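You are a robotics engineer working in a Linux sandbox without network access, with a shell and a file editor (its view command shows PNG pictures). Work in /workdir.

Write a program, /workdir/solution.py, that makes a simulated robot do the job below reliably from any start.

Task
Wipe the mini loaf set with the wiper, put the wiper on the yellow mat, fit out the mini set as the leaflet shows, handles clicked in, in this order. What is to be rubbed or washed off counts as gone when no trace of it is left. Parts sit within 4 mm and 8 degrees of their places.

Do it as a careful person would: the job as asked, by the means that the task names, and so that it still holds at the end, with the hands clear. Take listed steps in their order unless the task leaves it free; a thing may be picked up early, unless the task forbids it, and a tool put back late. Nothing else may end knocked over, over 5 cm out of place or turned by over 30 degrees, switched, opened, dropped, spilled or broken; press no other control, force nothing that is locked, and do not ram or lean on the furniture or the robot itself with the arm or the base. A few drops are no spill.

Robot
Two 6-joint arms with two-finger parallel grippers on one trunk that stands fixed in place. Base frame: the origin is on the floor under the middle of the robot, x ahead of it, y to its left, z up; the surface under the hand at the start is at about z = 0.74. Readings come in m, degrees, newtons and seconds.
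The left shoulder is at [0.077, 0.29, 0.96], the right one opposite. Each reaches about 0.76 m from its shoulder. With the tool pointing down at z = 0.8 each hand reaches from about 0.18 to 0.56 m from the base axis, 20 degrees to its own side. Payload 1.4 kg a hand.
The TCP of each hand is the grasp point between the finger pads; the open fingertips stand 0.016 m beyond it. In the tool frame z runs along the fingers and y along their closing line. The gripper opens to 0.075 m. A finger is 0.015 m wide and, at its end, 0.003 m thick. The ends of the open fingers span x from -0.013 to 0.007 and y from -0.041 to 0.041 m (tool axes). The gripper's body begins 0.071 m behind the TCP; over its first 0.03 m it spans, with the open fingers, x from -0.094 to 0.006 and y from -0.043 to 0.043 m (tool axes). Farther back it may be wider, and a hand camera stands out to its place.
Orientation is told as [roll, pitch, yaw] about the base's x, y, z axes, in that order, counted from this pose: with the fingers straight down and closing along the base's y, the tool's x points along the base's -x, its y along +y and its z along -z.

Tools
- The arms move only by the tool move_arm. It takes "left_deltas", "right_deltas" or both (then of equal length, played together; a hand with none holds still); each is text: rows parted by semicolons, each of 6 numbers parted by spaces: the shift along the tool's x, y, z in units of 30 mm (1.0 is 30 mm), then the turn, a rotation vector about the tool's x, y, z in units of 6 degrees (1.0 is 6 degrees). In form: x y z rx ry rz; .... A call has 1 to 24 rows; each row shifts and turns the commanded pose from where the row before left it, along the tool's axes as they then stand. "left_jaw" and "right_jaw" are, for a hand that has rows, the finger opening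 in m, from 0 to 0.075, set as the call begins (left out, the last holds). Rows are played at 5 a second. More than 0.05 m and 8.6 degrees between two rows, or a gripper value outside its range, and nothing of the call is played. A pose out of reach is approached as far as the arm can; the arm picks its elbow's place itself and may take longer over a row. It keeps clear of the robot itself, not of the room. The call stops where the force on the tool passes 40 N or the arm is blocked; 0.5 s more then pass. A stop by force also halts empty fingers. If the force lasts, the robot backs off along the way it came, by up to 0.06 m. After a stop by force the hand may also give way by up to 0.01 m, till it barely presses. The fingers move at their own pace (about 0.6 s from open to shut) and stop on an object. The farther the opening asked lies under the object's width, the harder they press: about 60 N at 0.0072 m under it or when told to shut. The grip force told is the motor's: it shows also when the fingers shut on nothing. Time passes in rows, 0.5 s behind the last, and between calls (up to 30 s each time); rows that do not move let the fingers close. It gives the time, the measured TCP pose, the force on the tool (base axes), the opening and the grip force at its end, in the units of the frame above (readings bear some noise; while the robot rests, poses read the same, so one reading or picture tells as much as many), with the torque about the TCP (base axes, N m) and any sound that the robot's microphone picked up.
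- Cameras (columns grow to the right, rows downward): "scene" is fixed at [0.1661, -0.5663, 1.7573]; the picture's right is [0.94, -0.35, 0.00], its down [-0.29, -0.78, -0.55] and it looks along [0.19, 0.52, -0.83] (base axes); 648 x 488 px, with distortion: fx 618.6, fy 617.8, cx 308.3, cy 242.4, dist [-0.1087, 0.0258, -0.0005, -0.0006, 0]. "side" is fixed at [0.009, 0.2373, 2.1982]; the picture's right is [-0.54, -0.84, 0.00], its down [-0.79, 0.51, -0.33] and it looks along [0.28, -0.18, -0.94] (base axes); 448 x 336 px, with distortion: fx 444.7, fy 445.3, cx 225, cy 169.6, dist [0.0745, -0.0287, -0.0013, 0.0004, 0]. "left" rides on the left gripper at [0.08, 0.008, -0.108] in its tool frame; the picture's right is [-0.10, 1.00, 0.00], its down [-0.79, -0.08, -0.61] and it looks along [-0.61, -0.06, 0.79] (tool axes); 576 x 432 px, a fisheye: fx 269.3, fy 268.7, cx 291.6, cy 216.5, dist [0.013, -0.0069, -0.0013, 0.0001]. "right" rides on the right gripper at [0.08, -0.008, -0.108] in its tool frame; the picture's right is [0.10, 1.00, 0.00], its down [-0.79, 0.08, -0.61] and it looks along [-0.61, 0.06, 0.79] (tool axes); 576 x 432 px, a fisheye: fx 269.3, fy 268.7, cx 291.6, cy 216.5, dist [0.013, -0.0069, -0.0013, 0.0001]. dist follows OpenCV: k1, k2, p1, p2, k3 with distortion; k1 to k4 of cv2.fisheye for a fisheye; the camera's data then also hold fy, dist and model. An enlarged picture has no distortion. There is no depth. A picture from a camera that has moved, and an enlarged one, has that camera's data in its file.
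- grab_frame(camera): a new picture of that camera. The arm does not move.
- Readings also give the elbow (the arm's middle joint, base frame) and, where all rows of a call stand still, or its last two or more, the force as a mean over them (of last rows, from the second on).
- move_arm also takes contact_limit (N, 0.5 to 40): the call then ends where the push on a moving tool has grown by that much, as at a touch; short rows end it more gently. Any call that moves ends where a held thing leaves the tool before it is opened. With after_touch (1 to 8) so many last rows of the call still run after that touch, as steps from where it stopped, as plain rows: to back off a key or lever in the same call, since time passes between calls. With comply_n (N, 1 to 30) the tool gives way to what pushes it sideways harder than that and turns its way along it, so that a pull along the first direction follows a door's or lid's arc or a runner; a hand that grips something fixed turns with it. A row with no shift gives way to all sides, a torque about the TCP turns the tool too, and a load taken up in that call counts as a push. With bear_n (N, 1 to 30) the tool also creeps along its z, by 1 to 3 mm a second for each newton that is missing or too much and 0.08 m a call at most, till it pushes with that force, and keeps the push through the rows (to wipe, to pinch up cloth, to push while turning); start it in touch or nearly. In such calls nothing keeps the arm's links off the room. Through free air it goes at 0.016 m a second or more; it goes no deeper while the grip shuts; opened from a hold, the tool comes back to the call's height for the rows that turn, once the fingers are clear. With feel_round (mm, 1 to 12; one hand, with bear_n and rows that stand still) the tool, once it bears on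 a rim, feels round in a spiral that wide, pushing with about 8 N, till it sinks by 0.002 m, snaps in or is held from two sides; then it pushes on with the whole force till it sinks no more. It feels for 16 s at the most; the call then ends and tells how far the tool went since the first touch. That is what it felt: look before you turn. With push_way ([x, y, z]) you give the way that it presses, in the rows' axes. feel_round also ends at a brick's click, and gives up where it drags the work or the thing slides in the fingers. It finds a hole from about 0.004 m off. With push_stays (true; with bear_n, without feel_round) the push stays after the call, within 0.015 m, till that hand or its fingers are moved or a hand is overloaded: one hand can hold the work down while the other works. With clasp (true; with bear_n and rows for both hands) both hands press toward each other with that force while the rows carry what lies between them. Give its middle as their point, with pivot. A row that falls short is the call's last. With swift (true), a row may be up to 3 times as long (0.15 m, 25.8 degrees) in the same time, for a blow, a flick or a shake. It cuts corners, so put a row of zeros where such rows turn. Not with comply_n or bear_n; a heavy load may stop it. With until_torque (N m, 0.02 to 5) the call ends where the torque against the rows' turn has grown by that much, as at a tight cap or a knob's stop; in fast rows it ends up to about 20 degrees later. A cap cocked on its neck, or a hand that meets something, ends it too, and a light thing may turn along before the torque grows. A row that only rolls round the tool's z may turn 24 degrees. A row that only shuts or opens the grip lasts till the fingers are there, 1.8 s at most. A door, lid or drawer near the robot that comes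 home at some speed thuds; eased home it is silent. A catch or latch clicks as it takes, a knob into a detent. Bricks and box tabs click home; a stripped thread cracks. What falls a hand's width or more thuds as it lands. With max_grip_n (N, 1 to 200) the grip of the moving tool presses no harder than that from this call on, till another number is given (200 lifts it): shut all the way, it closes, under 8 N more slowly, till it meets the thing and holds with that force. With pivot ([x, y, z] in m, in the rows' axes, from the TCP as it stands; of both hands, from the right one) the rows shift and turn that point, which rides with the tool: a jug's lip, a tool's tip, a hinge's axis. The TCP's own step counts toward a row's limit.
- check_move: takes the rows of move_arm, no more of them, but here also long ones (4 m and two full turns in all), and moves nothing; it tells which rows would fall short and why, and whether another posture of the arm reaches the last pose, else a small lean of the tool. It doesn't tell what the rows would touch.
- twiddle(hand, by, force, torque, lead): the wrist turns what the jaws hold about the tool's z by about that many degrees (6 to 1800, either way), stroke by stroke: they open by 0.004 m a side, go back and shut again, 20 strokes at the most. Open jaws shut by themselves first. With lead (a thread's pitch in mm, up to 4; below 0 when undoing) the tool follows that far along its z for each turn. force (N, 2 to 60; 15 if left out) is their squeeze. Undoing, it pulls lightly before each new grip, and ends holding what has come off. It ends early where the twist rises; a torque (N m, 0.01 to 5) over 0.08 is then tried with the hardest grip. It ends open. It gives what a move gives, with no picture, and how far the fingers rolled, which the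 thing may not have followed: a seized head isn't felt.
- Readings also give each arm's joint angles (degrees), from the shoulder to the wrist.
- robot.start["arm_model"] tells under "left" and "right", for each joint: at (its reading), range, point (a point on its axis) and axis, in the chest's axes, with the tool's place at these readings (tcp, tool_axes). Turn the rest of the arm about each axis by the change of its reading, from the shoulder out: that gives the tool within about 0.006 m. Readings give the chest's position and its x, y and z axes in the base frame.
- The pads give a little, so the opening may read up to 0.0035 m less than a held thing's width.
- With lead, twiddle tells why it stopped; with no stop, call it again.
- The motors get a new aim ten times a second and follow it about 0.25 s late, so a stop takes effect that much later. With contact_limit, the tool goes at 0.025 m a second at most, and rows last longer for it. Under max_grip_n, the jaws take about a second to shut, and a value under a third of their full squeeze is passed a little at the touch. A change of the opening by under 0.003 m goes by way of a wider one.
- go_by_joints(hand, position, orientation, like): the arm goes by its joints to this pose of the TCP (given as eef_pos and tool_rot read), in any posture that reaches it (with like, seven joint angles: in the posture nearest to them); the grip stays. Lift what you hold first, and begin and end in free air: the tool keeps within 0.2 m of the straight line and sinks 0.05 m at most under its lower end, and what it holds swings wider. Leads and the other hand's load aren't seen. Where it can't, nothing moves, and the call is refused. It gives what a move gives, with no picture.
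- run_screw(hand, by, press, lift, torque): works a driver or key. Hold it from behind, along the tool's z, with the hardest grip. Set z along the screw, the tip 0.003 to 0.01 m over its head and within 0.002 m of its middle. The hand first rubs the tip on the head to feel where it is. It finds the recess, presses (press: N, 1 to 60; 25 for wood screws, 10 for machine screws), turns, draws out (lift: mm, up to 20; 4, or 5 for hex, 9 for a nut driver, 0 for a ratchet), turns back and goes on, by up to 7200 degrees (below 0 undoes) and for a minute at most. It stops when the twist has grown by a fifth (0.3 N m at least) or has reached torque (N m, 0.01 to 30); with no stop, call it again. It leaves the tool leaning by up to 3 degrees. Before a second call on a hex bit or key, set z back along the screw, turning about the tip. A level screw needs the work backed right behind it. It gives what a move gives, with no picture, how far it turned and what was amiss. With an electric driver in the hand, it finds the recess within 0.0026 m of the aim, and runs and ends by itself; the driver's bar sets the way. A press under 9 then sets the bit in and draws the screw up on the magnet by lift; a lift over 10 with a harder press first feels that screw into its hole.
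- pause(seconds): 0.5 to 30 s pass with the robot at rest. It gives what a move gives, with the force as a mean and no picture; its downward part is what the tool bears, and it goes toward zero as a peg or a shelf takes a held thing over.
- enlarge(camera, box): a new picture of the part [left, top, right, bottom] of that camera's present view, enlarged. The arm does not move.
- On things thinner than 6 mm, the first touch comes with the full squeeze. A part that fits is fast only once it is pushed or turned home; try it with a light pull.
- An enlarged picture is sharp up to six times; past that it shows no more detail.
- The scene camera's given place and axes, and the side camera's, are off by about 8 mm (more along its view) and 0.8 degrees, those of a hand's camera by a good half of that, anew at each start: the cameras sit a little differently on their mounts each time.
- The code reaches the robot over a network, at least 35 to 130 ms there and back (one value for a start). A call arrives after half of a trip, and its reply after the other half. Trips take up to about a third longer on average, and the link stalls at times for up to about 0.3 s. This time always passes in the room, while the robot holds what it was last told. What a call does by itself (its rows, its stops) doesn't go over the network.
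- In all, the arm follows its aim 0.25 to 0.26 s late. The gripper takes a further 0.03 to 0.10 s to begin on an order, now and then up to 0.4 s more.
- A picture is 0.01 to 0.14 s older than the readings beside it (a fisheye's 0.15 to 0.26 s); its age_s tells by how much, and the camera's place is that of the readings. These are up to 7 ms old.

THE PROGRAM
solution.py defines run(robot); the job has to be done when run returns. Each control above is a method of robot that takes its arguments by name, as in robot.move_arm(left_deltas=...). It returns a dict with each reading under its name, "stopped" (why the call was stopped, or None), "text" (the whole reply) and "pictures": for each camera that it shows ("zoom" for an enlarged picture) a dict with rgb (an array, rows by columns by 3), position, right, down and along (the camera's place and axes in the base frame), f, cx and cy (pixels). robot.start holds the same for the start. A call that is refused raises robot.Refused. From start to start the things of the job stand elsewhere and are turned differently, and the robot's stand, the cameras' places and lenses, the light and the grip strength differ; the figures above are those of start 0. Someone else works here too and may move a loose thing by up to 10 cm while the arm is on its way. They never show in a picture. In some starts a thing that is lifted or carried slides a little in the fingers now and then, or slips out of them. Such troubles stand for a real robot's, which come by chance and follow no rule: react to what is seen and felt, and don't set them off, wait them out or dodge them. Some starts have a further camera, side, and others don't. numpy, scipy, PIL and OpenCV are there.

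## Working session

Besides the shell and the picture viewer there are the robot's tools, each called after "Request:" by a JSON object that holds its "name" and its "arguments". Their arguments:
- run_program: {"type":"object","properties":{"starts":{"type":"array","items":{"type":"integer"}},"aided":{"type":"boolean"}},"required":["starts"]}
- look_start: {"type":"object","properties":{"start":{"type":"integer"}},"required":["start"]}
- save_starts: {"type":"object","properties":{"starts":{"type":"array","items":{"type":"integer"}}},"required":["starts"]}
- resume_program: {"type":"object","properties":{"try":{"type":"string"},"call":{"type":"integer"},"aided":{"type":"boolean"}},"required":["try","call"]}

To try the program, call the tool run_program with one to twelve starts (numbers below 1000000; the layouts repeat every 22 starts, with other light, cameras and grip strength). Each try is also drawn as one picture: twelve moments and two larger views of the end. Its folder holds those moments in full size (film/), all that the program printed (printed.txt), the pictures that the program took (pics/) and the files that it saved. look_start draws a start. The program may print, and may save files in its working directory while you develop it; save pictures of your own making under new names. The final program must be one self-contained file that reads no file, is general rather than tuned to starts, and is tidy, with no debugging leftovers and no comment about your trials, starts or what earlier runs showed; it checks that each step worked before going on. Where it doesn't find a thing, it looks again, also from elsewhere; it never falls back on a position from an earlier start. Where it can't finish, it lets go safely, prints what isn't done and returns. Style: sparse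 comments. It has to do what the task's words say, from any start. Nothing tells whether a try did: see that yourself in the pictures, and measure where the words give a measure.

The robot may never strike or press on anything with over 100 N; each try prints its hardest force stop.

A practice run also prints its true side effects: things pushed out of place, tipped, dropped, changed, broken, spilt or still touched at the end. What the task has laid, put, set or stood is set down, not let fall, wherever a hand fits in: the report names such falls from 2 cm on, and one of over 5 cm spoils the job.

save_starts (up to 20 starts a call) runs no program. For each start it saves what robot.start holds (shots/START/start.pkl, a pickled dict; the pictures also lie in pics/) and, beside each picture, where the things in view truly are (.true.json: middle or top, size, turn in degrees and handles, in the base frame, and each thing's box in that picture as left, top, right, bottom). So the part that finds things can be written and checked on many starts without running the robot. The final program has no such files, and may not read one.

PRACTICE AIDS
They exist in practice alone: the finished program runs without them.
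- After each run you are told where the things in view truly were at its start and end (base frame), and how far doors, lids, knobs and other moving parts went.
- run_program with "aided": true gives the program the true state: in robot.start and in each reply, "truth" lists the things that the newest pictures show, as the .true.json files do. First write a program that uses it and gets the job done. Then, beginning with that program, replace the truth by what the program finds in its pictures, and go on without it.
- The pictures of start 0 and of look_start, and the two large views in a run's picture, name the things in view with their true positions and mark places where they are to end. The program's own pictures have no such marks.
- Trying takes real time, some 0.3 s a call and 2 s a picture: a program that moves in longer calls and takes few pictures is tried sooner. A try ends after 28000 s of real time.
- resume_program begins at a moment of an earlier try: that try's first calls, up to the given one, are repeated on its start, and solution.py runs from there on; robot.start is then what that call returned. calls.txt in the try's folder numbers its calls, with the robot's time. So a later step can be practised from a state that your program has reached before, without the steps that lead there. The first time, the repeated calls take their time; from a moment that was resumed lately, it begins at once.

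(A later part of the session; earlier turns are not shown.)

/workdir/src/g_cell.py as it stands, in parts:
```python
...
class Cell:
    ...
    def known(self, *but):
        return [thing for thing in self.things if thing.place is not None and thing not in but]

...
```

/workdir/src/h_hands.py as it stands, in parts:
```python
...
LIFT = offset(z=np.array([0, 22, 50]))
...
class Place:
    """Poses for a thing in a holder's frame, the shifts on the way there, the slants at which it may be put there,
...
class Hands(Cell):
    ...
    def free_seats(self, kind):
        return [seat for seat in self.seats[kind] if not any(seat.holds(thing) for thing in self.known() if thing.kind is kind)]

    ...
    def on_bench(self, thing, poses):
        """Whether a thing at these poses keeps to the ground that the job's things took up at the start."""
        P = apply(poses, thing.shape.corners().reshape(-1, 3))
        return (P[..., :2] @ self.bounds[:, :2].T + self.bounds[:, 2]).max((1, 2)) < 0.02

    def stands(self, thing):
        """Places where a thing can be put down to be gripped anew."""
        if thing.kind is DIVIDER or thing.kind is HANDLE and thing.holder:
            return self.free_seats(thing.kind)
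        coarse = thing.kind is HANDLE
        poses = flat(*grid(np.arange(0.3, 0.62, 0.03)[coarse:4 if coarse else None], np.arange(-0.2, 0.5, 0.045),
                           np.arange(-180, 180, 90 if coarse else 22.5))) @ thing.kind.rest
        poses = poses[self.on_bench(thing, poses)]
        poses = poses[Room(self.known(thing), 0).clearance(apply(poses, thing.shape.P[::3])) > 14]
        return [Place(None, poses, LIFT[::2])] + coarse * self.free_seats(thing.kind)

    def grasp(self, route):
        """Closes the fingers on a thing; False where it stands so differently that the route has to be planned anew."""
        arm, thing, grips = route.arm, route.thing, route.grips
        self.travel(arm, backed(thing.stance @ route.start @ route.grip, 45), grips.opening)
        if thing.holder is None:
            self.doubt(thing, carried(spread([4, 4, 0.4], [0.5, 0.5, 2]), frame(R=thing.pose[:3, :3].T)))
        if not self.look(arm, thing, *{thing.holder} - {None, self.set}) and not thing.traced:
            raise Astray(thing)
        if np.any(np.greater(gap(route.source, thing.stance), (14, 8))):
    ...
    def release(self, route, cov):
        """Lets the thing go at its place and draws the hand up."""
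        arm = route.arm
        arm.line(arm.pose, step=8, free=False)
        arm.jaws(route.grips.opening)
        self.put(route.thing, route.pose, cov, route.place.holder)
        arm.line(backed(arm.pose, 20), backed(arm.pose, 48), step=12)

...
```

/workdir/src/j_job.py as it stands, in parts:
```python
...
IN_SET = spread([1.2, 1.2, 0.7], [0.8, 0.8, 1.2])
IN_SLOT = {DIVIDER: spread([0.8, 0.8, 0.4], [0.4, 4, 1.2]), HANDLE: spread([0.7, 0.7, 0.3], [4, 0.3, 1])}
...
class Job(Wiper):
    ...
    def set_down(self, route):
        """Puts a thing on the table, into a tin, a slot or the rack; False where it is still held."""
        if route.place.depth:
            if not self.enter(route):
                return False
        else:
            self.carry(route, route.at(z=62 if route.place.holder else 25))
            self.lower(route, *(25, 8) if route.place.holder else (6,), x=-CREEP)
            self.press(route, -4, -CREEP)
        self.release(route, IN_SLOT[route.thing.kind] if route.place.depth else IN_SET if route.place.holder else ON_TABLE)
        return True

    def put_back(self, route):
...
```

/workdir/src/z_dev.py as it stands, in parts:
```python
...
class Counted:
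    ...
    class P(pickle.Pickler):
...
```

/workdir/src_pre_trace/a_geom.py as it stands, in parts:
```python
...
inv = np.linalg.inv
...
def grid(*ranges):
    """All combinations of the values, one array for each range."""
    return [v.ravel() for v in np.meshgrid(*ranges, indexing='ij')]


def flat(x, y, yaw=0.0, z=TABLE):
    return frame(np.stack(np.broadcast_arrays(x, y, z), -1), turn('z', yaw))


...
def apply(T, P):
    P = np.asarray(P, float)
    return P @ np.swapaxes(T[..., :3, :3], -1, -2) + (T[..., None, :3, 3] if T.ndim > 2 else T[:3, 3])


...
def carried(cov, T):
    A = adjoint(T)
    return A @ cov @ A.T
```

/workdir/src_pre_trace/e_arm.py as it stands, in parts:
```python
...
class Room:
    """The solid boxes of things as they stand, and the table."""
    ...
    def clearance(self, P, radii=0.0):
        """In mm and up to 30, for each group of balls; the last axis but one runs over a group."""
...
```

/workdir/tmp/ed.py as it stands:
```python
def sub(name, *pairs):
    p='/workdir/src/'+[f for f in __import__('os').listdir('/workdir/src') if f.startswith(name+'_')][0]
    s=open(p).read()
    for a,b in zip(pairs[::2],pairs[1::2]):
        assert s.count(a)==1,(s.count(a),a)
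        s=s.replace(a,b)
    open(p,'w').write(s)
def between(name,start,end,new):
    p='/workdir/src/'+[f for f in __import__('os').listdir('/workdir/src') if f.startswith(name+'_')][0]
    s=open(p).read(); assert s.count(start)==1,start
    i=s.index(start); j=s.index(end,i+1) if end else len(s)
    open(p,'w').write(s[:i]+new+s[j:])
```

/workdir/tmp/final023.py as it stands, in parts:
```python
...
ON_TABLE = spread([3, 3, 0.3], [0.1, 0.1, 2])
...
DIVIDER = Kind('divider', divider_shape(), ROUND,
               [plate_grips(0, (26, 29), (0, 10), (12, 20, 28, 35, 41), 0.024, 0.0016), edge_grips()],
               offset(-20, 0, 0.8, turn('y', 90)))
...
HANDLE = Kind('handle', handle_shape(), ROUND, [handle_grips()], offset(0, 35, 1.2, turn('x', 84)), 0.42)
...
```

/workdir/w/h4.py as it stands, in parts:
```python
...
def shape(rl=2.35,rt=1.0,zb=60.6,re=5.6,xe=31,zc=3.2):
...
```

```bash
cd /workdir; cat src/f_kinds.py src/g_cell.py src/e_arm.py
```

```text
# ---------------------------------------------------------------- kinds of things

HALF_TURN = offset(R=turn('z', 180))
ON_TABLE = spread([3, 3, 0.3], [0.1, 0.1, 2])


class Grips:
    """Tool poses in a thing's frame, with their cost, the opening to come with, the width to be held, the squeeze,
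    and by how many mm the fingertips go on to find what the thing lies on."""

    def __init__(self, poses, cost, opening, width, newtons=200, sink=0):
        self.poses, self.cost, self.opening, self.width, self.newtons, self.sink = poses, cost, opening, width, newtons, sink


class Kind:
    """A shape with the turns to try when it is sought, the ways to hold it, and how it lies when it has fallen."""

    def __init__(self, name, shape, yaws=None, grips=(), rest=np.eye(4), least=0.55):
        self.name, self.shape, self.yaws, self.grips, self.rest, self.least = name, shape, yaws, grips, rest, least


def plate_grips(x, heights, shifts, leans, opening, thickness):
    """Grips from above on the faces of an upright plate that faces along x."""
    z, shift, lean, way = grid(heights, shifts, leans, (-1, 1))
    cost = ((lean - 20) / 16) ** 2 + shift / 12 + (z - min(heights)) / 6
    return Grips(tips(x, way * shift, z, 90 * way, lean), cost, opening, thickness)


def edge_grips():
    """Grips across a divider's upper corners."""
    lean, yaw = grid((15, 25, 35), (0, 180))
    return Grips(tips(0, 0, 40, yaw, lean) @ offset(z=10), 3 + ((lean - 20) / 16) ** 2, 0.075, 0.0625)


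def bar_grips(rolls, depths, shifts, opening, sink):
    """Grips on a handle's bar, rolled about it to either side, with the fingers reaching so far past its middle."""
    shift, lean, roll, depth, way = grid(shifts, (15, 28, 38, 46), np.union1d(rolls, np.negative(rolls)), depths, (-1, 1))
    past = depth - 6 * np.sin(np.radians(lean))
    poses = offset(z=BAR_Z, R=turn('x', roll)) @ tips(way * (shift + past * np.tan(np.radians(lean))), 0, -past, 90 - 90 * way, lean)
    cost = ((lean - 25) / 18) ** 2 + np.minimum(((np.abs(roll) - 15) / 30) ** 2, 4) - shift / 20 + 4 * np.maximum(7 - depth, 0)
    return Grips(poses, cost, opening, 0.0146, 25, sink)


SQUARE, HALF_ROUND, ROUND = np.arange(-24, 25, 3), np.arange(-90, 90, 4), np.arange(-180, 180, 6)
SET = Kind('loaf set', set_shape(), SQUARE, least=0.4)
RACK = Kind('rack', rack_shape(), SQUARE, least=0.45)
FLOOR = Kind('false floor', floor_shape(), HALF_ROUND, [plate_grips(0, (13, 16), (0, 9), (12, 20, 27, 33), 0.03, 0.009)])
DIVIDER = Kind('divider', divider_shape(), ROUND,
               [plate_grips(0, (26, 29), (0, 10), (12, 20, 28, 35, 41), 0.024, 0.0016), edge_grips()],
               offset(-20, 0, 0.8, turn('y', 90)))
LID = Kind('lid', lid_shape(), HALF_ROUND, [plate_grips(-82.3, (15.5,), (0,), (8, 16, 25, 34, 41), 0.024, 0.0024)])
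HANDLE = Kind('handle', handle_shape(), ROUND,
              [bar_grips((0, 20, 35, 45, 55), (15,), (0, -10), 0.029, 0), bar_grips(np.arange(64, 105, 8), (2, 3.5, 4.8, 6), (0,), 0.024, 3)],
              offset(0, 35, 1.2, turn('x', 84)), 0.42)
CLOTH = Kind('wiper', block_shape(60, 60, -10, 85))


def reddish(rgb):
    r, g, b = np.moveaxis(rgb.astype(float) + 3, -1, 0)
    return (r > 1.65 * g) & (r > 1.3 * b) & (b > 0.75 * g)


def yellowish(rgb):
    r, g, b = np.moveaxis(rgb.astype(float) + 3, -1, 0)
    return (g > 1.65 * b) & (r > g) & (r < 1.65 * g)


def largest_patch(mask, least, thin=3):
    """The largest patch of a mask once its thin parts are gone; None if it has too few cells."""
    labels, n = ndimage.label(ndimage.binary_opening(mask, np.ones((thin, thin))))
    sizes = np.bincount(labels.ravel(), minlength=2)[1:]
    return labels == sizes.argmax() + 1 if sizes.max() >= least else None


# ---------------------------------------------------------------- looking

BENCH = np.array([0.24, 0.78, -0.48, 0.56])


class Astray(Exception):
    """A thing is not where it was thought to be."""

    def __init__(self, thing):
        self.thing = thing


class Stuck(Exception):
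    """The job cannot go on."""


class Cell:
    """The robot, its cameras and the things that they have shown."""

    def __init__(self, robot):
        self.robot, self.belief, self.things = robot, Belief(), []
        self.left, self.right = self.arms = [Arm(robot, name, self.belief) for name in ('left', 'right')]
        self.fixed = [FixedCamera(name, robot.start['pictures'][name], self.belief)
                      for name in ('scene', 'side') if name in robot.start['pictures']]
        self.set, self.rack, self.cloth, self.mat = Thing(SET), Thing(RACK), Thing(CLOTH), None
        self.floors, self.dividers, self.lids = ([Thing(kind) for _ in range(3)] for kind in (FLOOR, DIVIDER, LID))
        self.handles = [Thing(HANDLE), Thing(HANDLE)]
        self.seats, self.bounds, self.before = {}, None, None

    def known(self, *but):
        return [thing for thing in self.things if thing.place is not None and thing not in but]

    def room(self, *but):
        return Room([thing for thing in self.known(*but) if not isinstance(thing.holder, Arm)])

    def put(self, thing, place, cov, holder=None):
        thing.place, thing.holder = place, holder
        self.belief.renew(thing, cov)
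        for arm in self.arms:
            arm.held = thing if holder is arm else None if arm.held is thing else arm.held
        if thing not in self.things:
            self.things.append(thing)

    def lose(self, thing):
        self.put(thing, None, ON_TABLE)
        thing.done = thing.clicked = False

    def doubt(self, thing, cov):
        self.belief.loosen(thing.slots, cov)

    def picture(self, eye, points=None):
        """A new picture; with points in the base frame, an enlarged one round them."""
        reply = None
        if not all(arm.rested for arm in self.arms):
            rest = self.robot.pause(seconds=0.5)
            for arm in self.arms:
                arm.read(rest)
                arm.rested = True
        if points is not None:
            P = apply(inv(eye.camera), points)
            uv = eye.lens.project(P[eye.lens.in_sight(P)])
            if len(uv):
                size = np.array([eye.lens.w, eye.lens.h])
                half = np.clip(np.ptp(uv, axis=0).max() / 2 + 12, 40, 160)
                middle = np.clip((uv.min(0) + uv.max(0)) / 2, half, size - half)
                reply = self.robot.enlarge(camera=eye.name, box=[int(v) for v in (*middle - half, *middle + half)])
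        reply = reply or self.robot.grab_frame(camera=eye.name)
        view = View(reply['pictures'].get('zoom') or reply['pictures'][eye.name])
        view.eye, view.camera, view.cover = eye, eye.camera, eye.faces()
        return view

    def cover(self, camera, *but):
        back = inv(camera)
        return np.concatenate([NO_FACES] + [apply(back @ other.pose, other.shape.faces) for other in self.known(*but)])

    def see(self, view, thing):
        """Fits a thing to a picture and learns from it; None where it doesn't show as expected."""
        eye, cover, shape = view.eye, self.cover(view.eye.camera, thing), thing.shape

        def fitter(prior, cov):
            fit = locate(view, shape, prior, cov, cover)
            good = fit.score > thing.kind.least and fit.count > 24 and fit.off < 6
            note_fit(self, view, thing, shape, prior, fit, cover, good)  # dev
            return fit if good else None

        noise = spread(0.5, 0.2) if view.fisheye else spread(0.2, 0.1)
        parts = {eye, thing, thing.holder or thing}
        return self.belief.measure(lambda: inv(eye.camera) @ thing.pose, parts, noise, fitter)

    def see_fingers(self, view):
        arm = view.eye

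        def fitter(prior, cov):
            fit = locate(view, finger_shape(arm.width), prior, cov)
            note('fingers', arm.name, 'score %.2f off %.1f' % (fit.score, fit.off), mmdeg(inv(prior) @ fit.T))  # dev
            return fit if fit.score > 0.5 else None

        view.cover = NO_FACES
        self.belief.measure(lambda: inv(arm.eye), [arm], spread(0.3, 0.15), fitter)
        view.cover = arm.faces()

    def look(self, arm, thing, *others):
        """Learns from a wide picture of the set and the things, then from a close one of the first."""
        view = self.picture(arm)
        for other in (self.set, *others):
            self.see(view, other)
        wide = self.see(view, thing)
        return bool(self.see(self.picture(arm, thing.points()), thing) or wide)

    def search(self, view, lost, area):
        """Looks for lost things of one kind on the table, and enters those that a close picture bears out."""
        eye, kind, shape = view.eye, lost[0].kind, lost[0].shape
        taken = [box for thing in self.known() for box in apply(thing.pose, thing.shape.corners())]
        rough, level = (carried(cov, inv(kind.rest)) for cov in (spread([4, 4, 2], [1, 1, 2.5]), spread([15, 15, 0.3], [0.1, 0.1, 3])))

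        def judge(picture, T):
            fit = locate(picture, shape, inv(eye.camera) @ T, rough, self.cover(eye.camera), tries=2)
            T = eye.camera @ fit.T @ inv(kind.rest)
            return (2 * fit.score + fit.tab) / 3 * (fit.count > 40), flat(*T[:2, 3], yaw_of(T)) @ kind.rest

        def free(T):
            return Room(self.known(self.mat), 0).clearance(apply(T @ inv(kind.rest), [[0, 0, 0.003]])) > 10

        found = sightings(view, eye.camera, shape, flat(0, 0) @ kind.rest, area, kind.yaws, taken, 3 + 3 * len(lost))
        ranked = sorted((judge(view, T) for T in found if free(T)), key=lambda pair: -pair[0])
        for score, T in ranked:
            if lost and score > kind.least - 0.1 and free(T):
                close = view if kind is SET else self.picture(eye, apply(T, shape.P))
                turns = (T, T @ HALF_TURN) if kind is LID else (T,)
                score, T = max((judge(close, pose) for pose in turns), key=lambda pair: pair[0])
                note('search', eye.name, kind.name, '%.2f' % score, T[:2, 3] * 1000, '%.0f' % yaw_of(T))  # dev
                if score > kind.least + 0.05:
                    self.put(lost[0], T, level)
                    if self.see(close, lost[0]):
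                        lost = lost[1:]
                    else:
                        self.lose(lost[0])

    def plan_view(self, view, z, area=BENCH, cell=2 * MM):
        """Points of a level grid, their colours, and which of them the picture has."""
        points = level_grid(area, z, cell)
        return (points, *view.colours(apply(inv(view.eye.camera), points)))

    def search_mat(self, view):
        points, rgb, shown = self.plan_view(view, TABLE + 4 * MM)
        both = ndimage.binary_closing(shown & (yellowish(rgb) | reddish(rgb)), np.ones((5, 5)))
        patch = largest_patch(both, 5000, 9)
        if patch is not None:
            centre, size, yaw = cv2.minAreaRect((points[patch, :2] / MM).astype(np.float32))
            note('mat', view.eye.name, np.round(centre), np.round(size), round(yaw))  # dev
            if min(size) > 150 and max(size) < 260:
                self.mat = Thing(Kind('mat', block_shape(size[0] / 2, size[1] / 2, 0, 4)))
                self.put(self.mat, flat(*np.multiply(centre, MM), yaw), ON_TABLE)

    def cloth_cells(self, view):
        """Where the picture shows the cloth, as points at about its height."""
        for z in (10, 40):
            points, rgb, shown = self.plan_view(view, TABLE + z * MM)
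            patch = largest_patch(shown & reddish(rgb), 350)
            if patch is None:
                return None
            if np.any(np.abs(apply(inv(self.set.pose), points[patch].mean(0))[:2]) > [0.08, 0.15]):
                break
        return points[patch]

    def leads(self, change, point):
        """Spots near a point where a picture has changed most, and the point itself."""
        ground = level_grid(around(point, 0.3), 0.0, 5 * MM)
        ground[..., 2] = np.minimum(self.room().heights(ground), TABLE + 0.045) + 8 * MM
        amount, shown = change.colours(apply(inv(change.camera), ground))
        away, spots = norm(ground[..., :2] - point[:2], axis=-1), []
        weight = ndimage.gaussian_filter(amount * shown * (ground[..., 0] > BENCH[0]), 4) * np.exp(-away / 0.3)
        while len(spots) < 2 and weight.max() > 0.05:
            spots.append(ground.reshape(-1, 3)[weight.argmax()])
            weight *= norm((ground - spots[-1])[..., :2], axis=-1) > 0.065
        if all(norm((spot - point)[:2]) > 0.04 for spot in spots):
            spots.append(ground.reshape(-1, 3)[away.argmin()])
        return spots

    def weigh(self, views, change, kind, T):
        """Fits a guessed pose to pictures; gives the share of edges met, how new the place looks, and the pose."""
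        cov, fits = carried(spread(2.5, 3), frame(kind.shape.P.mean(0))), []
        for view in views * 2:
            fits.append(locate(view, kind.shape, inv(view.camera) @ T, cov, self.cover(view.camera), 2))
            T, cov = view.camera @ fits[-1].T, fits[-1].cov + spread(0.7, 0.3)
        fits, P = fits[len(views):], apply(T, kind.shape.P)
        twin = any(other.kind is kind and norm(other.points().mean(0) - P.mean(0)) < 0.006 for other in self.known())
        score = sum(fit.score * fit.count for fit in fits) / (sum(fit.count for fit in fits) + 15)
        return 0 if twin else score, change.colours(apply(inv(change.camera), P)[None])[0].mean(), T


# ---------------------------------------------------------------- arms

LINKS = np.array([0.264, 0.2522, 0.074])
HAND = np.array([0.044, 0.0, 0.1664])
BACKLASH = np.radians(0.14)
FRICTION = np.radians([0.27, 0.38, 0.24, 0.12, 0.22, 0.27])
STIFFNESS = np.repeat([80.0, 10.0], 3)


def joint_angles(T):
    """Angles of the six joints for tool poses in the shoulder's frame, and the degrees left before a limit."""
    x, z = T[..., :3, 0], T[..., :3, 2]
    W = T[..., :3, 3] - T[..., :3, :3] @ HAND
    swing = np.arctan2(W[..., 1], W[..., 0])
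    c, s, (upper, fore, wrist) = np.cos(swing), np.sin(swing), LINKS
    pitch = np.arctan2(z[..., 0] * c + z[..., 1] * s, -z[..., 2])
    r, h = np.hypot(W[..., 0], W[..., 1]) - wrist * np.sin(pitch) - 0.02, W[..., 2] + wrist * np.cos(pitch)
    stretch = (r * r + h * h - upper ** 2 - fore ** 2) / (2 * upper * fore)
    elbow = np.arccos(np.clip(stretch, -1, 0.97))
    shoulder = np.arctan2(r, h) - np.arctan2(fore * np.sin(elbow), upper + fore * np.cos(elbow))
    ahead = np.stack([c * np.cos(pitch), s * np.cos(pitch), np.sin(pitch)], -1)
    q = np.stack([swing, shoulder, elbow, np.pi - pitch - shoulder - elbow, np.arcsin(z[..., 1] * c - z[..., 0] * s),
                  np.arctan2((np.cross(x, ahead) * z).sum(-1), -(ahead * x).sum(-1))], -1)
    d = np.degrees(q)
    left = [(0.95 - stretch) * 120, 150 - d[..., 2], 82 - np.abs(d[..., 3] - 13.76), 80 - np.abs(d[..., 4]),
            111 - np.abs(d[..., 5]), 100 - np.abs(d[..., 0])]
    return q, np.min(left, 0)


def linkage(q):
    """Tool poses in the shoulder's frame for angles of the joints."""
    bends, d = np.cumsum(q[..., 1:4], -1), np.degrees(q)
    r, h = 0.02 + np.sin(bends) @ LINKS, np.cos(bends) @ LINKS
    R = turn('z', d[..., 0]) @ turn('y', d[..., 1:4].sum(-1) - 180) @ turn('x', d[..., 4]) @ DOWN @ turn('z', d[..., 5])
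    return frame(np.stack([r * np.cos(q[..., 0]), r * np.sin(q[..., 0]), h], -1) + R @ HAND, R)


def give(q, force):
    """By how much the joints give while the fingertips press with a force."""
    at = apply(linkage(q + 1e-5 * np.eye(7, 6)), [[0, 0, 0.016]])[:, 0]
    return (at[:6] - at[6]) / 1e-5 @ force / STIFFNESS


class Arm:
    """An arm with its camera. It learns how its true pose differs from its readings and moves by the true one."""
    DRIFT = spread(0.5, 0.1)

    def __init__(self, robot, name, belief):
        self.robot, self.name, self.belief = robot, name, belief
        self.side = s = 1 if name == 'left' else -1
        self.shoulder = frame([0.06, 0.3 * s, 0.96])
        self.lens = View(robot.start['pictures'][name])
        axes = [[-0.0976 * s, 0.9952, 0], [-0.7867, -0.0772 * s, -0.6124], [-0.6095, -0.0597 * s, 0.7905]]
        self.mount = frame([0.08, 0.0078 * s, -0.1074], Rotation.from_matrix(np.transpose(axes)).as_matrix())
        # joint zeros, sag of three joints, the base's place, the camera's seat, and what changes from move to move
        self.errors = np.r_[np.zeros(6), 0, 0.02, 0.035, np.zeros(18)]
        belief.renew(self, block_diag(np.diag(np.radians([1, 1.5, 1.5, 2.5, 2, 2]) ** 2), 0.02 ** 2 * np.eye(3),
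                                      spread(7, 0.4), spread([2.7, 2.7, 6], 0.3), self.DRIFT))
        self.q, self.rested, self.parked = None, True, False
        self.held, self.grip_width, self.heard = None, 0.0, ''
        self.read(robot.start)
        self.command, self.meant, self.bias, self.adrift = self.reading, self.q, np.zeros(6), True

    def nudge(self, step):
        self.errors = self.errors + step

    def read(self, reply):
        R = Rotation.from_euler('xyz', reply[self.name + '_tool_rot'], degrees=True).as_matrix() @ DOWN
        self.reading = frame(reply[self.name + '_eef_pos'], R)
        q = joint_angles(inv(self.shoulder) @ self.reading)[0]
        if self.q is not None:
            q[0] = np.clip(self.q[0], q[0] - BACKLASH, q[0] + BACKLASH)
        self.q, self.width = q, reply[self.name + '_gripper_width']
        self.heard += reply.get('text', '')
        self.force, self.torque = np.array(reply[self.name + '_wrist_force']), np.array(reply[self.name + '_torque'])  # dev

    def misreading(self, q):
        """By how much the joints truly stand beyond their readings."""
        levers = np.sin(np.cumsum(q[..., 1:4], -1)) * (LINKS + [0, 0, 0.056])
        error = np.zeros_like(q) + self.errors[:6]
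        error[..., 1:4] += self.errors[6:9] * np.cumsum(levers[..., ::-1], -1)[..., ::-1]
        return error

    def placed(self, q):
        """The true poses of the tool at these readings of the joints."""
        return self.shoulder @ twist(self.errors[9:15]) @ linkage(q + self.misreading(q)) @ twist(self.errors[21:])

    def angles(self, T):
        """The readings at which the tool truly has the poses T, and the degrees left before a limit."""
        true, slack = joint_angles(inv(self.shoulder @ twist(self.errors[9:15])) @ T @ inv(twist(self.errors[21:])))
        inward = -self.side * np.degrees(true[..., 0])
        return true - self.misreading(true - self.misreading(true)), np.minimum(slack, 3 * (65 - inward))

    @property
    def pose(self):
        return self.placed(self.q)

    @property
    def eye(self):
        return self.mount @ twist(self.errors[15:21])

    @property
    def camera(self):
        return self.pose @ self.eye

    def faces(self):
        return apply(inv(self.eye), gripper_faces(self.width))

    def send(self, commands, jaw=None, **options):
        """Plays commanded poses as rows; False where the call was cut short."""
        self.rested = self.parked = False
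        for first in range(0, len(commands), 24):
            rows = []
            for T in commands[first:first + 24]:
                step = untwist(inv(self.command) @ T) / np.repeat([0.03, np.radians(6)], 3)
                rows.append(' '.join('%.5f' % v for v in step))
                self.command = T
            if jaw is not None:
                options[self.name + '_jaw'] = float(np.clip(jaw, 0, 0.075))
            reply = self.robot.move_arm(**{self.name + '_deltas': ';'.join(rows)}, **options)
            self.read(reply)
            if reply['stopped'] or 'out of reach' in reply['text']:
                self.command, self.meant, self.adrift = self.reading, self.q, True
                return False
        return True

    def play(self, path, free=True, force=(0, 0, 0), **options):
        """Follows joint angles, leading each joint by its friction and its give; in free air it learns what is left."""
        start, before, swing, commands = self.pose, self.q, self.q[0], [self.command]
        for q in path:
            way = np.tanh((q - before) / np.radians(0.08))
            T = self.shoulder @ linkage(q + self.bias + way * FRICTION + give(q, force))
            n = int(max(np.divide(gap(commands[-1], T), (48, 8.4)))) + 1
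            commands += [between(commands[-1], T, (i + 1) / n) for i in range(n)]
            before, swing = q, np.clip(swing, q[0] - 3 * BACKLASH, q[0] + 3 * BACKLASH)
        self.q = np.r_[swing, self.q[1:]]
        whole = self.send(commands[1:], **options)
        log_move(self, path, way, free)  # dev
        moved = gap(start, self.pose)[0]
        if whole:
            self.meant = path[-1]
            if free:
                self.bias = np.clip(self.bias * np.exp(-moved / 200) + 0.6 * (self.meant - self.q), -0.035, 0.035)
        keep = np.exp(-0.02 - moved / 80)
        self.errors[21:] *= keep
        self.belief.loosen(self.slots[21:], (1 - keep ** 2) * self.DRIFT, keep)
        return whole

    def line(self, *goals, step=15, **options):
        """Straight ways through true poses, at most step mm a row."""
        path, A = [], self.placed(self.meant)
        for B in goals:
            n = int(max(np.divide(gap(A, B), (step, min(7, step / 2))))) + 1
            path += [between(A, B, (i + 1) / n) for i in range(n)]
            A = B
        return self.play(self.angles(np.array(path))[0], **options)

    def reach(self, goal, mm=1.2, tries=3):
        for _ in range(tries):
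            self.line(goal, step=12)
            if gap(self.pose, goal)[0] < mm:
                break

    def jaws(self, opening, **options):
        return self.send([self.command], opening, **options)

    def regain(self):
        """Makes the commanded pose known again; the hand has to be in free air."""
        angles = Rotation.from_matrix(self.command[:3, :3] @ DOWN).as_euler('xyz', degrees=True)
        try:
            self.read(self.robot.go_by_joints(hand=self.name, position=self.command[:3, 3].tolist(),
                                              orientation=angles.tolist()))
            self.adrift, self.rested, self.bias = False, False, np.zeros(6)
        except self.robot.Refused:
            pass


# ---------------------------------------------------------------- keeping clear

def hand_balls(opening):
    """Centres and radii of balls along the edges of the fingers, the gripper's body, the wrist and the camera."""
    y, balls = opening / MM / 2, []
    for z, back, thick in ((15, -7, 3), (8, -13, 4.3), (0, -19, 5.7), (-10, -28, 7.5), (-22, -41, 12),
                           (-36, -62, 17.5), (-50, -84, 23)):
        for k in (-1, 1):
            balls += [(x, k * (y + t), z, 1) for x, t in ((6, 1), (6, thick - 1), (back / 2, thick - 1), (back, 1.5))]
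    side = max(y + 14, 38)
    balls += [(x, k * side, z, 13) for x in (-2, -30, -58, -86) for k in (-1, 0, 1) for z in (-72, -94)]
    balls += [(-44, 0, -130, 38), (-85, 0, -125, 22), (-44, 0, -175, 50), (87, 0, -116, 21)]
    balls += [(x, 0, -122, 9) for x in (10, 30, 50)]
    balls = np.array(balls, float) * MM
    return balls[:, :3], balls[:, 3]


class Room:
    """The solid boxes of things as they stand, and the table."""

    def __init__(self, things, table=TABLE):
        self.table = table
        self.seats = np.concatenate([np.zeros((0, 4, 4))] + [t.pose @ t.shape.seats for t in things])
        self.halves = np.concatenate([np.zeros((0, 3))] + [t.shape.halves for t in things])

    def clearance(self, P, radii=0.0):
        """In mm and up to 30, for each group of balls; the last axis but one runs over a group."""
        least = np.minimum(P[..., 2] - self.table - radii, 0.03).astype(np.float32)
        radii, flat_least = np.broadcast_to(radii, least.shape).ravel(), least.reshape(-1)
        x, y, z = P.reshape(-1, 3).T.astype(np.float32)
        for T, half in zip(self.seats, self.halves):
            c, size = T[:3, 3], np.abs(T[:3, :3]) @ half + 0.03
            near = np.flatnonzero(z - radii < c[2] + size[2])
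            near = near[(np.abs(x[near] - c[0]) < size[0] + radii[near]) & (np.abs(y[near] - c[1]) < size[1] + radii[near])]
            out = np.abs((np.stack([x[near], y[near], z[near]], 1) - c) @ T[:3, :3]) - half
            d = norm(np.maximum(out, 0), axis=1) + np.minimum(out.max(1), 0) - radii[near]
            flat_least[near] = np.minimum(flat_least[near], d)
        return least.min(-1) / MM

    def heights(self, P):
        """The top of what stands over points of the ground."""
        top = np.full(P.shape[:-1], self.table)
        for T, half in zip(self.seats, self.halves):
            up = T[2, :3] + 1e-9
            low, high = ((k * np.sign(up) * half - apply(inv(T), P)) / up for k in (-1, 1))
            top = np.where(low.max(-1) < high.min(-1), np.maximum(top, high.min(-1)), top)
        return top

    def strain(self, arm, T, opening, least=0.0):
        """What speaks against tool poses: nearness to the arm's limits and to things; infinite where they fail."""
        slack = arm.angles(T)[1]
        cost, fine = np.full(slack.shape, np.inf), slack > 0
        centres, radii = hand_balls(opening)
        clear = np.concatenate([self.clearance(apply(part, centres), radii)
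                                for part in np.array_split(T[fine], fine.sum() // 3000 + 1)]) - least
        cost[fine] = np.where(clear > 0, (np.maximum(24 - slack[fine], 0) / 10) ** 2 + (np.maximum(5 - clear, 0) / 3) ** 2,
                              np.inf)
        return cost
```

```bash
cd /workdir; cat w/sab.py; echo ------; cat w/r2.py; echo ------; cat w/r3.py; echo -----; cat w/r1.py; echo ----; cat src/z_dev.py | head -170; cat w/sablog.py
```

```text
def truth_of(robot, name):
    names = {'false floor': 'pierced false floor', 'lid': 'mini sliding lid', 'divider': 'tin divider', 'handle': 'carrying handle'}
    return [(np.array(t['centre']) * 1000, t['yaw'], t['tilt']) for t in (robot.truth or []) if t['name'] == names.get(name)]


def sabotage(job, chances, seed, rows=None):
    """Test only: opens the fingers once at some row of a carry."""
    rng, play, state = np.random.default_rng(seed), Arm.play, dict(held=None, left=None)
    rows = rows or {'false floor': 26, 'divider': 32, 'lid': 34, 'handle': 28, 'wiper': 60}

    def new_play(arm, path, free=True, **options):
        t = arm.held
        if t is not None and state['held'] is not t:
            state['left'] = int(rng.integers(1, rows[t.name])) if rng.random() < chances.get(t.name, 0) and not getattr(t, 'dropped', 0) else None
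        if t is not None or not any(a.held for a in job.arms):
            state['held'] = t
        if t is not None and state['left'] is not None:
            k = state['left']
            state['left'] -= len(path)
            if state['left'] < 0:
                state['left'], t.dropped = None, 1
                if k:
                    play(arm, path[:k], False, **options)
                note('SABOTAGE', t.name, mmdeg(inv(flat(0, 0)) @ t.pose))
                arm.jaws(arm.grip_width + (0.03 if t.name == 'wiper' else 0.008))
                arm.jaws(0)
                arm.heard += 'left the tool'
                return False
        return play(arm, path, free, **options)
    Arm.play = new_play
    recover, fit = Job.recover, Job.fit

    def new_recover(self, thing):
        try:
            recover(self, thing)
        finally:
            note('TRUTH', thing.name, 'mine', None if thing.place is None else apply(thing.pose, [0, 0, {'divider': 0.02, 'handle': 0.034, 'lid': 0.015}.get(thing.name, 0.012)]) * 1000,
                 None if thing.place is None else round(tilt_of(thing.pose)), truth_of(self.robot, thing.name))

    def new_fit(self, things, goal, insert):
        try:
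            fit(self, things, goal, insert)
        except Stuck as e:
            note('FAILED', e)
            for t in things:
                if getattr(t, 'dropped', 0) and not t.done and not getattr(t, 'given_up', 0):
                    t.given_up = 1
            goal.failed = 1
    plan = Job.plan
    Job.plan = lambda self, thing, *a: Route(np.inf, self.set) if getattr(thing, 'given_up', 0) or thing.place is None else plan(self, thing, *a)
    Job.recover, Job.fit = new_recover, new_fit


def seed_of(robot):
    return int(abs(robot.start['pictures']['scene']['position'][0]) * 1e6)
------


def run(robot):
    seed = seed_of(robot)
    staged(robot, ['survey', lambda job: sabotage(job, {'false floor': 0.7, 'divider': 0.55, 'lid': 0.7, 'handle': 0.7}, seed), 'fit_floors', 'fit_dividers', 'fit_lids', 'fit_handles', 'withdraw'])
------


def stress(job):
    for d in job.dividers:
        d.done = True
    end = Place(job.set, both_ways(offset(0, SOCKET_Y, SOCKET_Z - SOCKET_DEPTH)), rises(0, 22, 48), depth=SOCKET_DEPTH)
    job.seats[HANDLE] = [Place(job.rack, both_ways(T), depth=RACK_DEPTH) for T in HOLES]
    for i in range(9):
        route = job.choose(job.handles, end)
        arm = route.arm
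        try:
            if job.grasp(route):
                start = arm.placed(arm.meant)
                for z, step in ((22, 8), (50, 15)):
                    arm.line(raised(start, z), step=step)
                    note('LIFT', z, arm.width, arm.force, mmdeg(inv(raised(start, z)) @ arm.pose))
                    job.check(arm)
                job.put_back(route)
        except Astray as a:
            snap(job, 'astray', cube(job.rack.pose[:3, 3] + [0, -0.1, 0], 0.1))
            job.recover(a.thing)


def run(robot):
    staged(robot, ['survey', stress, 'withdraw'])
-----


def run(robot):
    staged(robot, ['survey', 'wipe', 'fit_floors', 'fit_dividers', 'fit_lids', 'fit_handles', 'review', 'withdraw', lambda job: snap(job, 'end', job.set.points())])
----


# ---------------------------------------------------------------- development only
import pickle, time, os, sys
np.set_printoptions(precision=2, suppress=True, linewidth=170)
DEV = dict(calls=0, n=0, clock=0.0)
LOG = open('log.txt', 'a') if not os.environ.get('OFFLINE') else sys.stdout


def mmdeg(T):
    v = untwist(T)
    return np.r_[v[:3] * 1000, np.degrees(v[3:])]


def note(*a, view=None, items=()):
    if view is not None:
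        DEV['n'] += 1
        im = (255 * (view.rgb[:, :, ::-1] / 255.) ** 0.7).astype(np.uint8)
        k = 2 if view.fisheye else 1
        im = cv2.resize(im, None, fx=k, fy=k, interpolation=cv2.INTER_CUBIC)
        for shape, T, cover in items:
            uv, n, J, seen = view.samples(shape, T, cover)
            for p in ((uv[seen] + 0.5) * k - 0.5):
                cv2.circle(im, (int(p[0] * 8), int(p[1] * 8)), 8, (0, 0, 255), -1, cv2.LINE_AA, 3)
        cv2.imwrite('v%03d_%d.jpg' % (DEV['calls'], DEV['n']), im)
        a = a + ('[v%03d_%d]' % (DEV['calls'], DEV['n']),)
    print('%d %.0fs' % (DEV['calls'], DEV['clock']), *a, file=LOG, flush=True)


class Counted:
    def __init__(self, robot):
        self.inner, self.start, self.Refused = robot, robot.start, robot.Refused
        self.truth = robot.start.get('truth')

    def __getattr__(self, name):
        if name.startswith('__'):

        def call(**kw):
            DEV['calls'] += 1
            r = getattr(self.inner, name)(**kw)
            DEV['clock'] = r.get('clock', DEV['clock'])
            self.truth = r.get('truth') or self.truth
            extra = [l for l in r['text'].split('\n') if l and not l.startswith(('clock', 'left_', 'right_', 'chest', 'left joints', 'right joints'))]
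            if extra and name not in ('grab_frame', 'enlarge'):
                note('TEXT', extra)
            return r
        return call


def freeze(obj):
    """Plain data for the program's objects, so that a later version of the classes can take them up."""
    import io
    class P(pickle.Pickler):
        def persistent_id(self, o):
            if isinstance(o, Counted):
                return 'robot'
            if isinstance(o, Kind) and o.name != 'mat':
                return 'class ' + [k for k, v in globals().items() if v is o][0]
            if isinstance(o, type) and globals().get(o.__name__) is o and o.__module__ == Shape.__module__:
                return 'class ' + o.__name__
    f = io.BytesIO()
    P(f, 2).dump(obj)
    return f.getvalue()


def checkpoint(obj, tag=''):
    if os.environ.get('OFFLINE'):
        return
    for a in obj.arms + obj.fixed:
        a.lens.grad = a.lens.maps = a.lens.rgb = None
        a.lens.c = {k: v for k, v in a.lens.c.items() if k != 'rgb'}
    open('ck%d.pkl' % DEV['calls'], 'wb').write(freeze((obj, dict(DEV))))
    note('CHECKPOINT', tag)


def keep_case(job, thing, last, spot, change, views):
    if os.environ.get('OFFLINE'):
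        return
    for v in views + [change, job.before]:
        v.grad = v.maps = None
    for a in job.arms + job.fixed:
        a.lens.grad = a.lens.maps = a.lens.rgb = None
        a.lens.c = {k: v for k, v in a.lens.c.items() if k != 'rgb'}
    open('case%d.pkl' % DEV['calls'], 'wb').write(freeze((job, thing, last, spot, change, views, job.robot.truth)))
    note('CASE', thing.name, spot * 1000)


def restore(robot, path):
    class U(pickle.Unpickler):
        def persistent_load(self, pid):
            return robot if pid == 'robot' else globals()[pid[6:]]
    obj, dev = U(open('/workdir/runs/' + path, 'rb')).load()
    DEV.update(dev)
    for thing in obj.things:
        thing.shape = thing.kind.shape
    return obj


def snap(cell, tag, points=None, eye=None):
    v = cell.picture(eye or cell.fixed[0], points)
    note('snap', tag, view=v)
    return v


def cube(p, r):
    return np.array(p) + r * np.array([[a, b, c] for a in (-1, 1) for b in (-1, 1) for c in (-1, 1)])


MOVES = []


def log_move(arm, path, way, free):
    c = joint_angles(inv(arm.shoulder) @ arm.command)[0]
    MOVES.append((DEV['calls'], arm.side, len(path), free, arm.meant, path[-1], way, arm.bias, c, arm.q, np.r_[arm.force, arm.torque]))


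def note_fit(cell, view, thing, shape, prior, fit, cover, good):
    if fit.count:
        sd = np.sqrt(np.diag(fit.cov))
        note('see' if good else 'NOSEE', view.eye.name, 'w' if view.fisheye else 'z', thing.name, 's %.2f t %.2f n %d off %.1f' % (fit.score, fit.tab, fit.count, fit.off),
             mmdeg(inv(prior) @ fit.T).round(1), view=view, items=[(shape, fit.T, cover)])


def note_route(route, routes, goal):
    if route.arm is None:
        return note('ROUTE none')
    G = route.grip
    note('ROUTE', route.thing.name, route.arm.name, [round(float(r.cost), 1) for r in routes], 'direct' if route.place is goal else 'stand', 'from', route.thing.pose[:3, 3] * 1000, round(yaw_of(route.thing.pose)),
         'tip', apply(G, [0, 0, 0.016]) * 1000, 'dir', G[:3, 2], 'slant', round(tilt_of(route.start)), round(tilt_of(route.end)), 'to', route.pose[:3, 3] * 1000, round(yaw_of(route.pose)))


def note_truth(cell):
    names = {'loaf set': 'mini loaf set', 'false floor': 'pierced false floor', 'lid': 'mini sliding lid', 'divider': 'tin divider', 'handle': 'carrying handle', 'mat': 'yellow mat'}
    for thing in cell.known():
        ts = [t for t in (cell.robot.truth or []) if t['name'] == names.get(thing.name)]
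        if ts:
            t = min(ts, key=lambda t: norm(np.array(t.get('centre', t.get('top')))[:2] - thing.pose[:2, 3]))
            note('truth', thing.name, (thing.pose[:2, 3] - np.array(t.get('centre', t.get('top')))[:2]) * 1000, round(wrap(yaw_of(thing.pose) - t['yaw'] - 90, 360 if thing.name == 'lid' else 180), 1))


def staged(robot, stages, resume=None):
    import traceback
    robot = Counted(robot)
    job = restore(robot, resume) if resume else Job(robot)
    for stage in stages:
        try:
            t = time.time()
            (getattr(job, stage) if isinstance(stage, str) else lambda: stage(job))()
            checkpoint(job, stage)
        except Exception as e:
            traceback.print_exc(file=LOG)
            note('FAILED', stage, repr(e))
            checkpoint(job, 'failed')
            if any(a.held for a in job.arms) or stage == 'survey':
                break
    pickle.dump(MOVES, open('moves.pkl', 'wb'))
    print('END', stage)


def which(robot):
    for i in range(22):
        s = pickle.load(open('/workdir/shots/%d/start.pkl' % i, 'rb'))
        if np.allclose(s['pictures']['scene']['position'], robot.start['pictures']['scene']['position'], atol=1e-4):
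            return i
import sys,re,glob
run=sys.argv[1]; kind=sys.argv[2]
for f in sorted(glob.glob(f'/workdir/runs/{int(run):03d}_start*/log.txt')):
    s=f.split('start')[1].split('/')[0]
    L=open(f).read().split('\n')
    act=False
    for l in L:
        if kind not in l and not (act and ('ROUTE none' in l)): continue
        l=re.sub(r'array\(|\)|\s\s+',' ',l)
        if 'SABOTAGE' in l or 'SLIPPED' in l and not act: act=True; print(s,l[:100])
        elif 'TRUTH' in l:
            m=re.match(r'(\d+) .*mine (None|\[.*?\]) (\S+) (.*)',l)
            if m.group(2)=='None': print('   ',m.group(1),'LOST',m.group(4)[:150]); continue
            mine=[float(x) for x in m.group(2)[1:-1].split()]
            ts=[([float(x) for x in a.split(',')],y,t) for a,y,t in re.findall(r'\[([-\d., ]+)\] *, ([-\d.]+), (\d+)',m.group(4))]
            if ts:
                b=min(ts,key=lambda t:sum((u-v)**2 for u,v in zip(t[0],mine)))
                print('   ',m.group(1),'mine',[round(v) for v in mine],m.group(3),'true',[round(v) for v in b[0]],b[1],b[2],'ERR' if sum((u-v)**2 for u,v in zip(b[0],mine))>100 else '')
            else: print('   ',m.group(1),'mine',mine,'no truth')
        elif act and ('FAILED' in l or 'SITS' in l): act=False; print('      ->',l[:40])
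```

```bash
cd /workdir; cat > tmp/e.py <<'EOF'
from ed import *
sub('j', """        self.release(route, IN_SLOT[route.thing.kind] if route.place.depth else IN_SET if route.place.holder else ON_TABLE)
        return True
""", """        kind = route.thing.kind
        self.release(route, IN_SLOT[kind] if route.place.depth else IN_SET if route.place.holder else carried(ON_TABLE, inv(kind.rest)))
        return True
""")
between('h', "    def stands(self, thing):", "    def grasp(self, route):", '''    def stands(self, thing):
        """Places where a thing can be put down to be gripped anew."""
        kind = thing.kind
        seats = self.free_seats(kind) if kind in (DIVIDER, HANDLE) else []
        if kind is DIVIDER or seats and thing.holder:
            return seats
        xs, turns = ((0.33, 0.36, 0.39), 90) if kind is HANDLE else (np.arange(0.3, 0.62, 0.03), 22.5)
        poses = flat(*grid(xs, np.arange(-0.2, 0.5, 0.045), np.arange(-180, 180, turns))) @ kind.rest
        poses = poses[self.on_bench(thing, poses)]
        poses = poses[Room(self.known(thing), 0).clearance(apply(poses, thing.shape.P[::3])) > 14]
        return [Place(None, poses, LIFT[::2])] + seats

''')
EOF
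./py tmp/e.py; cat ed.py; cat w/sab.py w/r2.py > tmp/entry.py; ./mk tmp/entry.py; cat src/b_vision.py | sed -n 270,405p
```

```text
def sub(name, *pairs):
    p='/workdir/src/'+[f for f in __import__('os').listdir('/workdir/src') if f.startswith(name+'_')][0]
    s=open(p).read()
    for a,b in zip(pairs[::2],pairs[1::2]):
        assert s.count(a)==1,(s.count(a),a)
        s=s.replace(a,b)
    open(p,'w').write(s)
def between(name,start,end,new):
    p='/workdir/src/'+[f for f in __import__('os').listdir('/workdir/src') if f.startswith(name+'_')][0]
    s=open(p).read(); assert s.count(start)==1,start
    i=s.index(start); j=s.index(end,i+1) if end else len(s)
    open(p,'w').write(s[:i]+new+s[j:])
2331 solution.py
    return np.repeat(point[:2], 2) + np.array([-1, 1, -1, 1]) * reach


def level_grid(area, z, cell):
    X, Y = np.meshgrid(np.arange(area[0], area[1], cell), np.arange(area[2], area[3], cell))
    return np.dstack([X, Y, np.full_like(X, z)])


def sightings(view, camera, shape, rest, area, yaws, taken, keep):
    """Likely poses of a shape that lies as at rest, turned by one of the yaws, in the area and off the taken outlines."""
    P, D = apply(rest, shape.P), shape.D @ rest[:3, :3].T
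    P += shape.radius[:, None] * unit(np.cross(D, [0, 0, 1]))
    level = np.abs(D[:, 2]) < 0.3
    crowd = (np.abs(P[:, None, 2] - P[level, 2]) < 2.5 * MM).sum(1) * level
    z = P[crowd.argmax(), 2]
    use = np.random.default_rng(0).permutation(np.flatnonzero(level & (np.abs(P[:, 2] - z) < 4 * MM)))[:90]
    P, D, cell = P[use], D[use], 1.8 * MM
    pad = int(norm(P[:, :2], axis=1).max() / cell) + 2
    points = level_grid(np.add(area, np.array([-1, 1, -1, 1]) * pad * cell), z, cell)
    rgb, shown = view.colours(apply(inv(camera), points))
    maps = Picture(rgb).edge_maps()[1] * shown
    h, w = np.subtract(shown.shape, 2 * pad)
    worth = np.zeros((len(yaws), h, w), np.float32)
    for total, yaw in zip(worth, yaws):
        at, d = np.round(P @ turn('z', yaw).T / cell).astype(int) + pad, D @ turn('z', yaw).T
        layers = np.round(np.arctan2(d[:, 0], -d[:, 1]) * view.BINS / np.pi).astype(int) % view.BINS
        for layer, (i, j, _) in zip(layers, at):
            total += maps[layer, j:j + h, i:i + w]
    best, found = worth.max(0), []
    for outline in taken:
        cv2.fillConvexPoly(best, cv2.convexHull(((outline[:, :2] - area[::2]) / cell).astype(np.int32)), -1.0)
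    for _ in range(keep):
        j, i = np.unravel_index(best.argmax(), best.shape)
        found.append(flat(*points[j + pad, i + pad, :2], yaws[worth[:, j, i].argmax()], 0) @ rest)
        best[max(j - 6, 0):j + 7, max(i - 6, 0):i + 7] = -1.0
    return found


def changes(before, now):
    """Turns a fixed camera's view into one that shows, from 0 to 1, what differs from an earlier one."""
    old, new = (np.log(cv2.GaussianBlur(view.rgb.astype(np.float32), (0, 0), 0.6) + 15) for view in (before, now))
    new, near = new - np.median(new - old, (0, 1)), np.ones((3, 3))
    beyond = norm(np.maximum(np.maximum(new - cv2.dilate(old, near), cv2.erode(old, near) - new), 0), axis=-1)
    now.rgb = cv2.GaussianBlur(cv2.dilate(beyond ** 2 / (beyond ** 2 + 0.15 ** 2), near), (0, 0), 1)
    return now


class Plan(Picture):
    """A view laid onto a level plane, for judging many poses at once. Points and directions come with their axes first."""
    FAINT = 2 * EDGE

    def __init__(self, view, area, cell):
        points = level_grid(area, TABLE + 0.025, cell)
        P = apply(inv(view.camera), points)
        rgb, shown = view.colours(P)
        super().__init__(rgb)
        hand = ndimage.binary_dilation(hidden(P[::4, ::4].reshape(-1, 3), view.cover).reshape(shown[::4, ::4].shape))
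        self.shown = (shown & (cv2.resize(hand.astype(np.uint8), (self.w, self.h)) == 0)).ravel()
        self.eye, self.cell = view.camera[:3, 3, None, None].astype(np.float32), cell
        self.corner = (points[0, 0] - view.camera[:3, 3]).tolist()

    def cells(self, ray):
        scale = self.corner[2] / np.minimum(ray[2], -0.01)
        i, j = (((ray[k] * scale - self.corner[k]) / self.cell + 0.5).astype(np.int32).clip(0, n - 1)
                for k, n in enumerate((self.w, self.h)))
        return j * self.w + i

    def mean(self, P):
        return self.rgb.ravel()[self.cells(P - self.eye)].mean(-1)

    def agreement(self, P, D, radius, r):
        """How much of an outline meets edges; the flatter it is seen, the more of them are one and the same."""
        ray = P - self.eye
        ray /= np.sqrt((ray * ray).sum(0))
        across = np.array([D[i - 2] * ray[i - 1] - D[i - 1] * ray[i - 2] for i in range(3)])
        size = np.sqrt((across * across).sum(0)) + 1e-6
        layer = (np.arctan2(across[1], across[0]) * (self.BINS / np.pi) + (self.BINS + 0.5)).astype(np.int32) % self.BINS
        at = self.cells(P - self.eye + across * (radius / size))
        met = self.edge_maps()[r].ravel()[layer * self.shown.size + at] * self.shown[at] * size
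        u, v = ray[0] - ray[0].mean(-1, keepdims=True), ray[1] - ray[1].mean(-1, keepdims=True)
        uu, vv, uv = (u * u).mean(-1), (v * v).mean(-1), (u * v).mean(-1)
        return met.mean(-1) * np.minimum(1, 0.45 + 2.5 * np.sqrt(np.abs(uu * vv - uv * uv)) / (uu + vv + 1e-12))


def landings(views, change, kind, last, spot, room, keep=8, count=50000):
    """Likely poses of a thing that fell from its last pose and now lies near a spot, level or aslant."""
    rng, shape, area = np.random.default_rng(0), kind.shape, around(spot, 0.2)
    centre = frame(shape.P.mean(0))
    use = rng.permutation(np.flatnonzero(~np.isin(shape.tag, ('tip', 'corner', 'end', 'hole'))))[:64]
    P, D, radius = (v[use].astype(np.float32) for v in (apply(inv(centre), shape.P), shape.D, shape.radius))
    rims, heights = apply(inv(centre), shape.rims()[::2]), room.heights(level_grid(area, 0.0, MM))
    lever, extent = norm(rims, axis=1).max(), np.diag(P.var(0) / P.var(0).max())
    plans, changed = {cell: [Plan(view, area, cell * MM) for view in views] for cell in (1.6, 0.8)}, Plan(change, area, 2 * MM)

    def rested(T, thinned):
        ground = ndimage.minimum_filter(heights, thinned)
        for part in np.array_split(T, len(T) // 3000 + 1):
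            at = apply(part.astype(np.float32), rims)
            i = ((at[..., :2] - area[::2]) / MM).astype(int).clip(0, min(ground.shape) - 1)
            part[:, 2, 3] += (ground[i[..., 1], i[..., 0]] - at[..., 2]).max(1)
        return T

    def worth(T, cell, r, n=64):
        values = []
        for part in np.array_split(np.moveaxis(T[:, :3], 1, 0).astype(np.float32), len(T) // 500 + 1, 1):
            at, along = part[..., :3] @ P[:n].T + part[..., 3:], part[..., :3] @ D[:n].T
            values.append(np.mean([plan.agreement(at, along, radius[:n], r) for plan in plans[cell]], 0) + 0.4 * changed.mean(at))
        return np.concatenate(values)

    def best(T, values, n):
        T = T[np.argsort(-values)[:12 * n]]
        R, alive, chosen = T[:, :3, :3], np.ones(len(T), bool), []
        marks = np.c_[T[:, :3, 3], lever / 2 * (R @ extent @ np.swapaxes(R, 1, 2)).reshape(-1, 9)]
        while alive.any() and len(chosen) < n:
            chosen.append(alive.argmax())
            alive &= norm(marks - marks[chosen[-1]], axis=1) > 9 * MM
        return T[chosen]

    starts = []
    for mm, yaw, tilt, thinned in ((16, 12, 0, 2), (40, 200, 0, 2), (16, 15, 15, 2), (16, 25, 25, 9), (25, 200, 12, 2),
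                                   (25, 200, 12, 9), (20, 200, 45, 9)):
        x, y, a, b, c = rng.standard_normal((5, count)) * np.array([[mm], [mm], [yaw], [tilt], [tilt]])
        R = turn('z', yaw_of(last) + a) @ turn('x', b) @ turn('y', c) @ kind.rest[:3, :3]
        starts.append(rested(frame(spot) @ offset(x, y, 0, R), thinned))
    shift, angle = rng.standard_normal((2, count, 3))
    starts.append(rested(frame(spot + 12 * MM * shift, last[:3, :3] @ rotmat(0.4 * angle)), 9))
    T = np.concatenate(starts)
    T = best(T, worth(T, 1.6, 4, 32), 800)
    for cell, r, jump, n in ((1.6, 4, 4, 800), (1.6, 4, 3, 500), (1.6, 2, 2.5, 300), (1.6, 2, 2, 200), (0.8, 2, 1.5, 120),
                             (0.8, 2, 1.2, 80), (0.8, 2, 1, 50), (0.8, 1, 0.7, 30), (0.8, 1, 0.5, keep)):
        shift, angle = rng.standard_normal((2, len(T) * 48, 3)) * jump * MM
        shift[::48] = angle[::48] = 0
        T = frame(shift) @ np.repeat(T, 48, 0) @ frame(R=rotmat(1.4 * angle / lever))
        values = worth(T, cell, r).reshape(-1, 48)
        T = best(T[48 * np.arange(len(values)) + values.argmax(1)], values.max(1), n)
    return T @ inv(centre)
```

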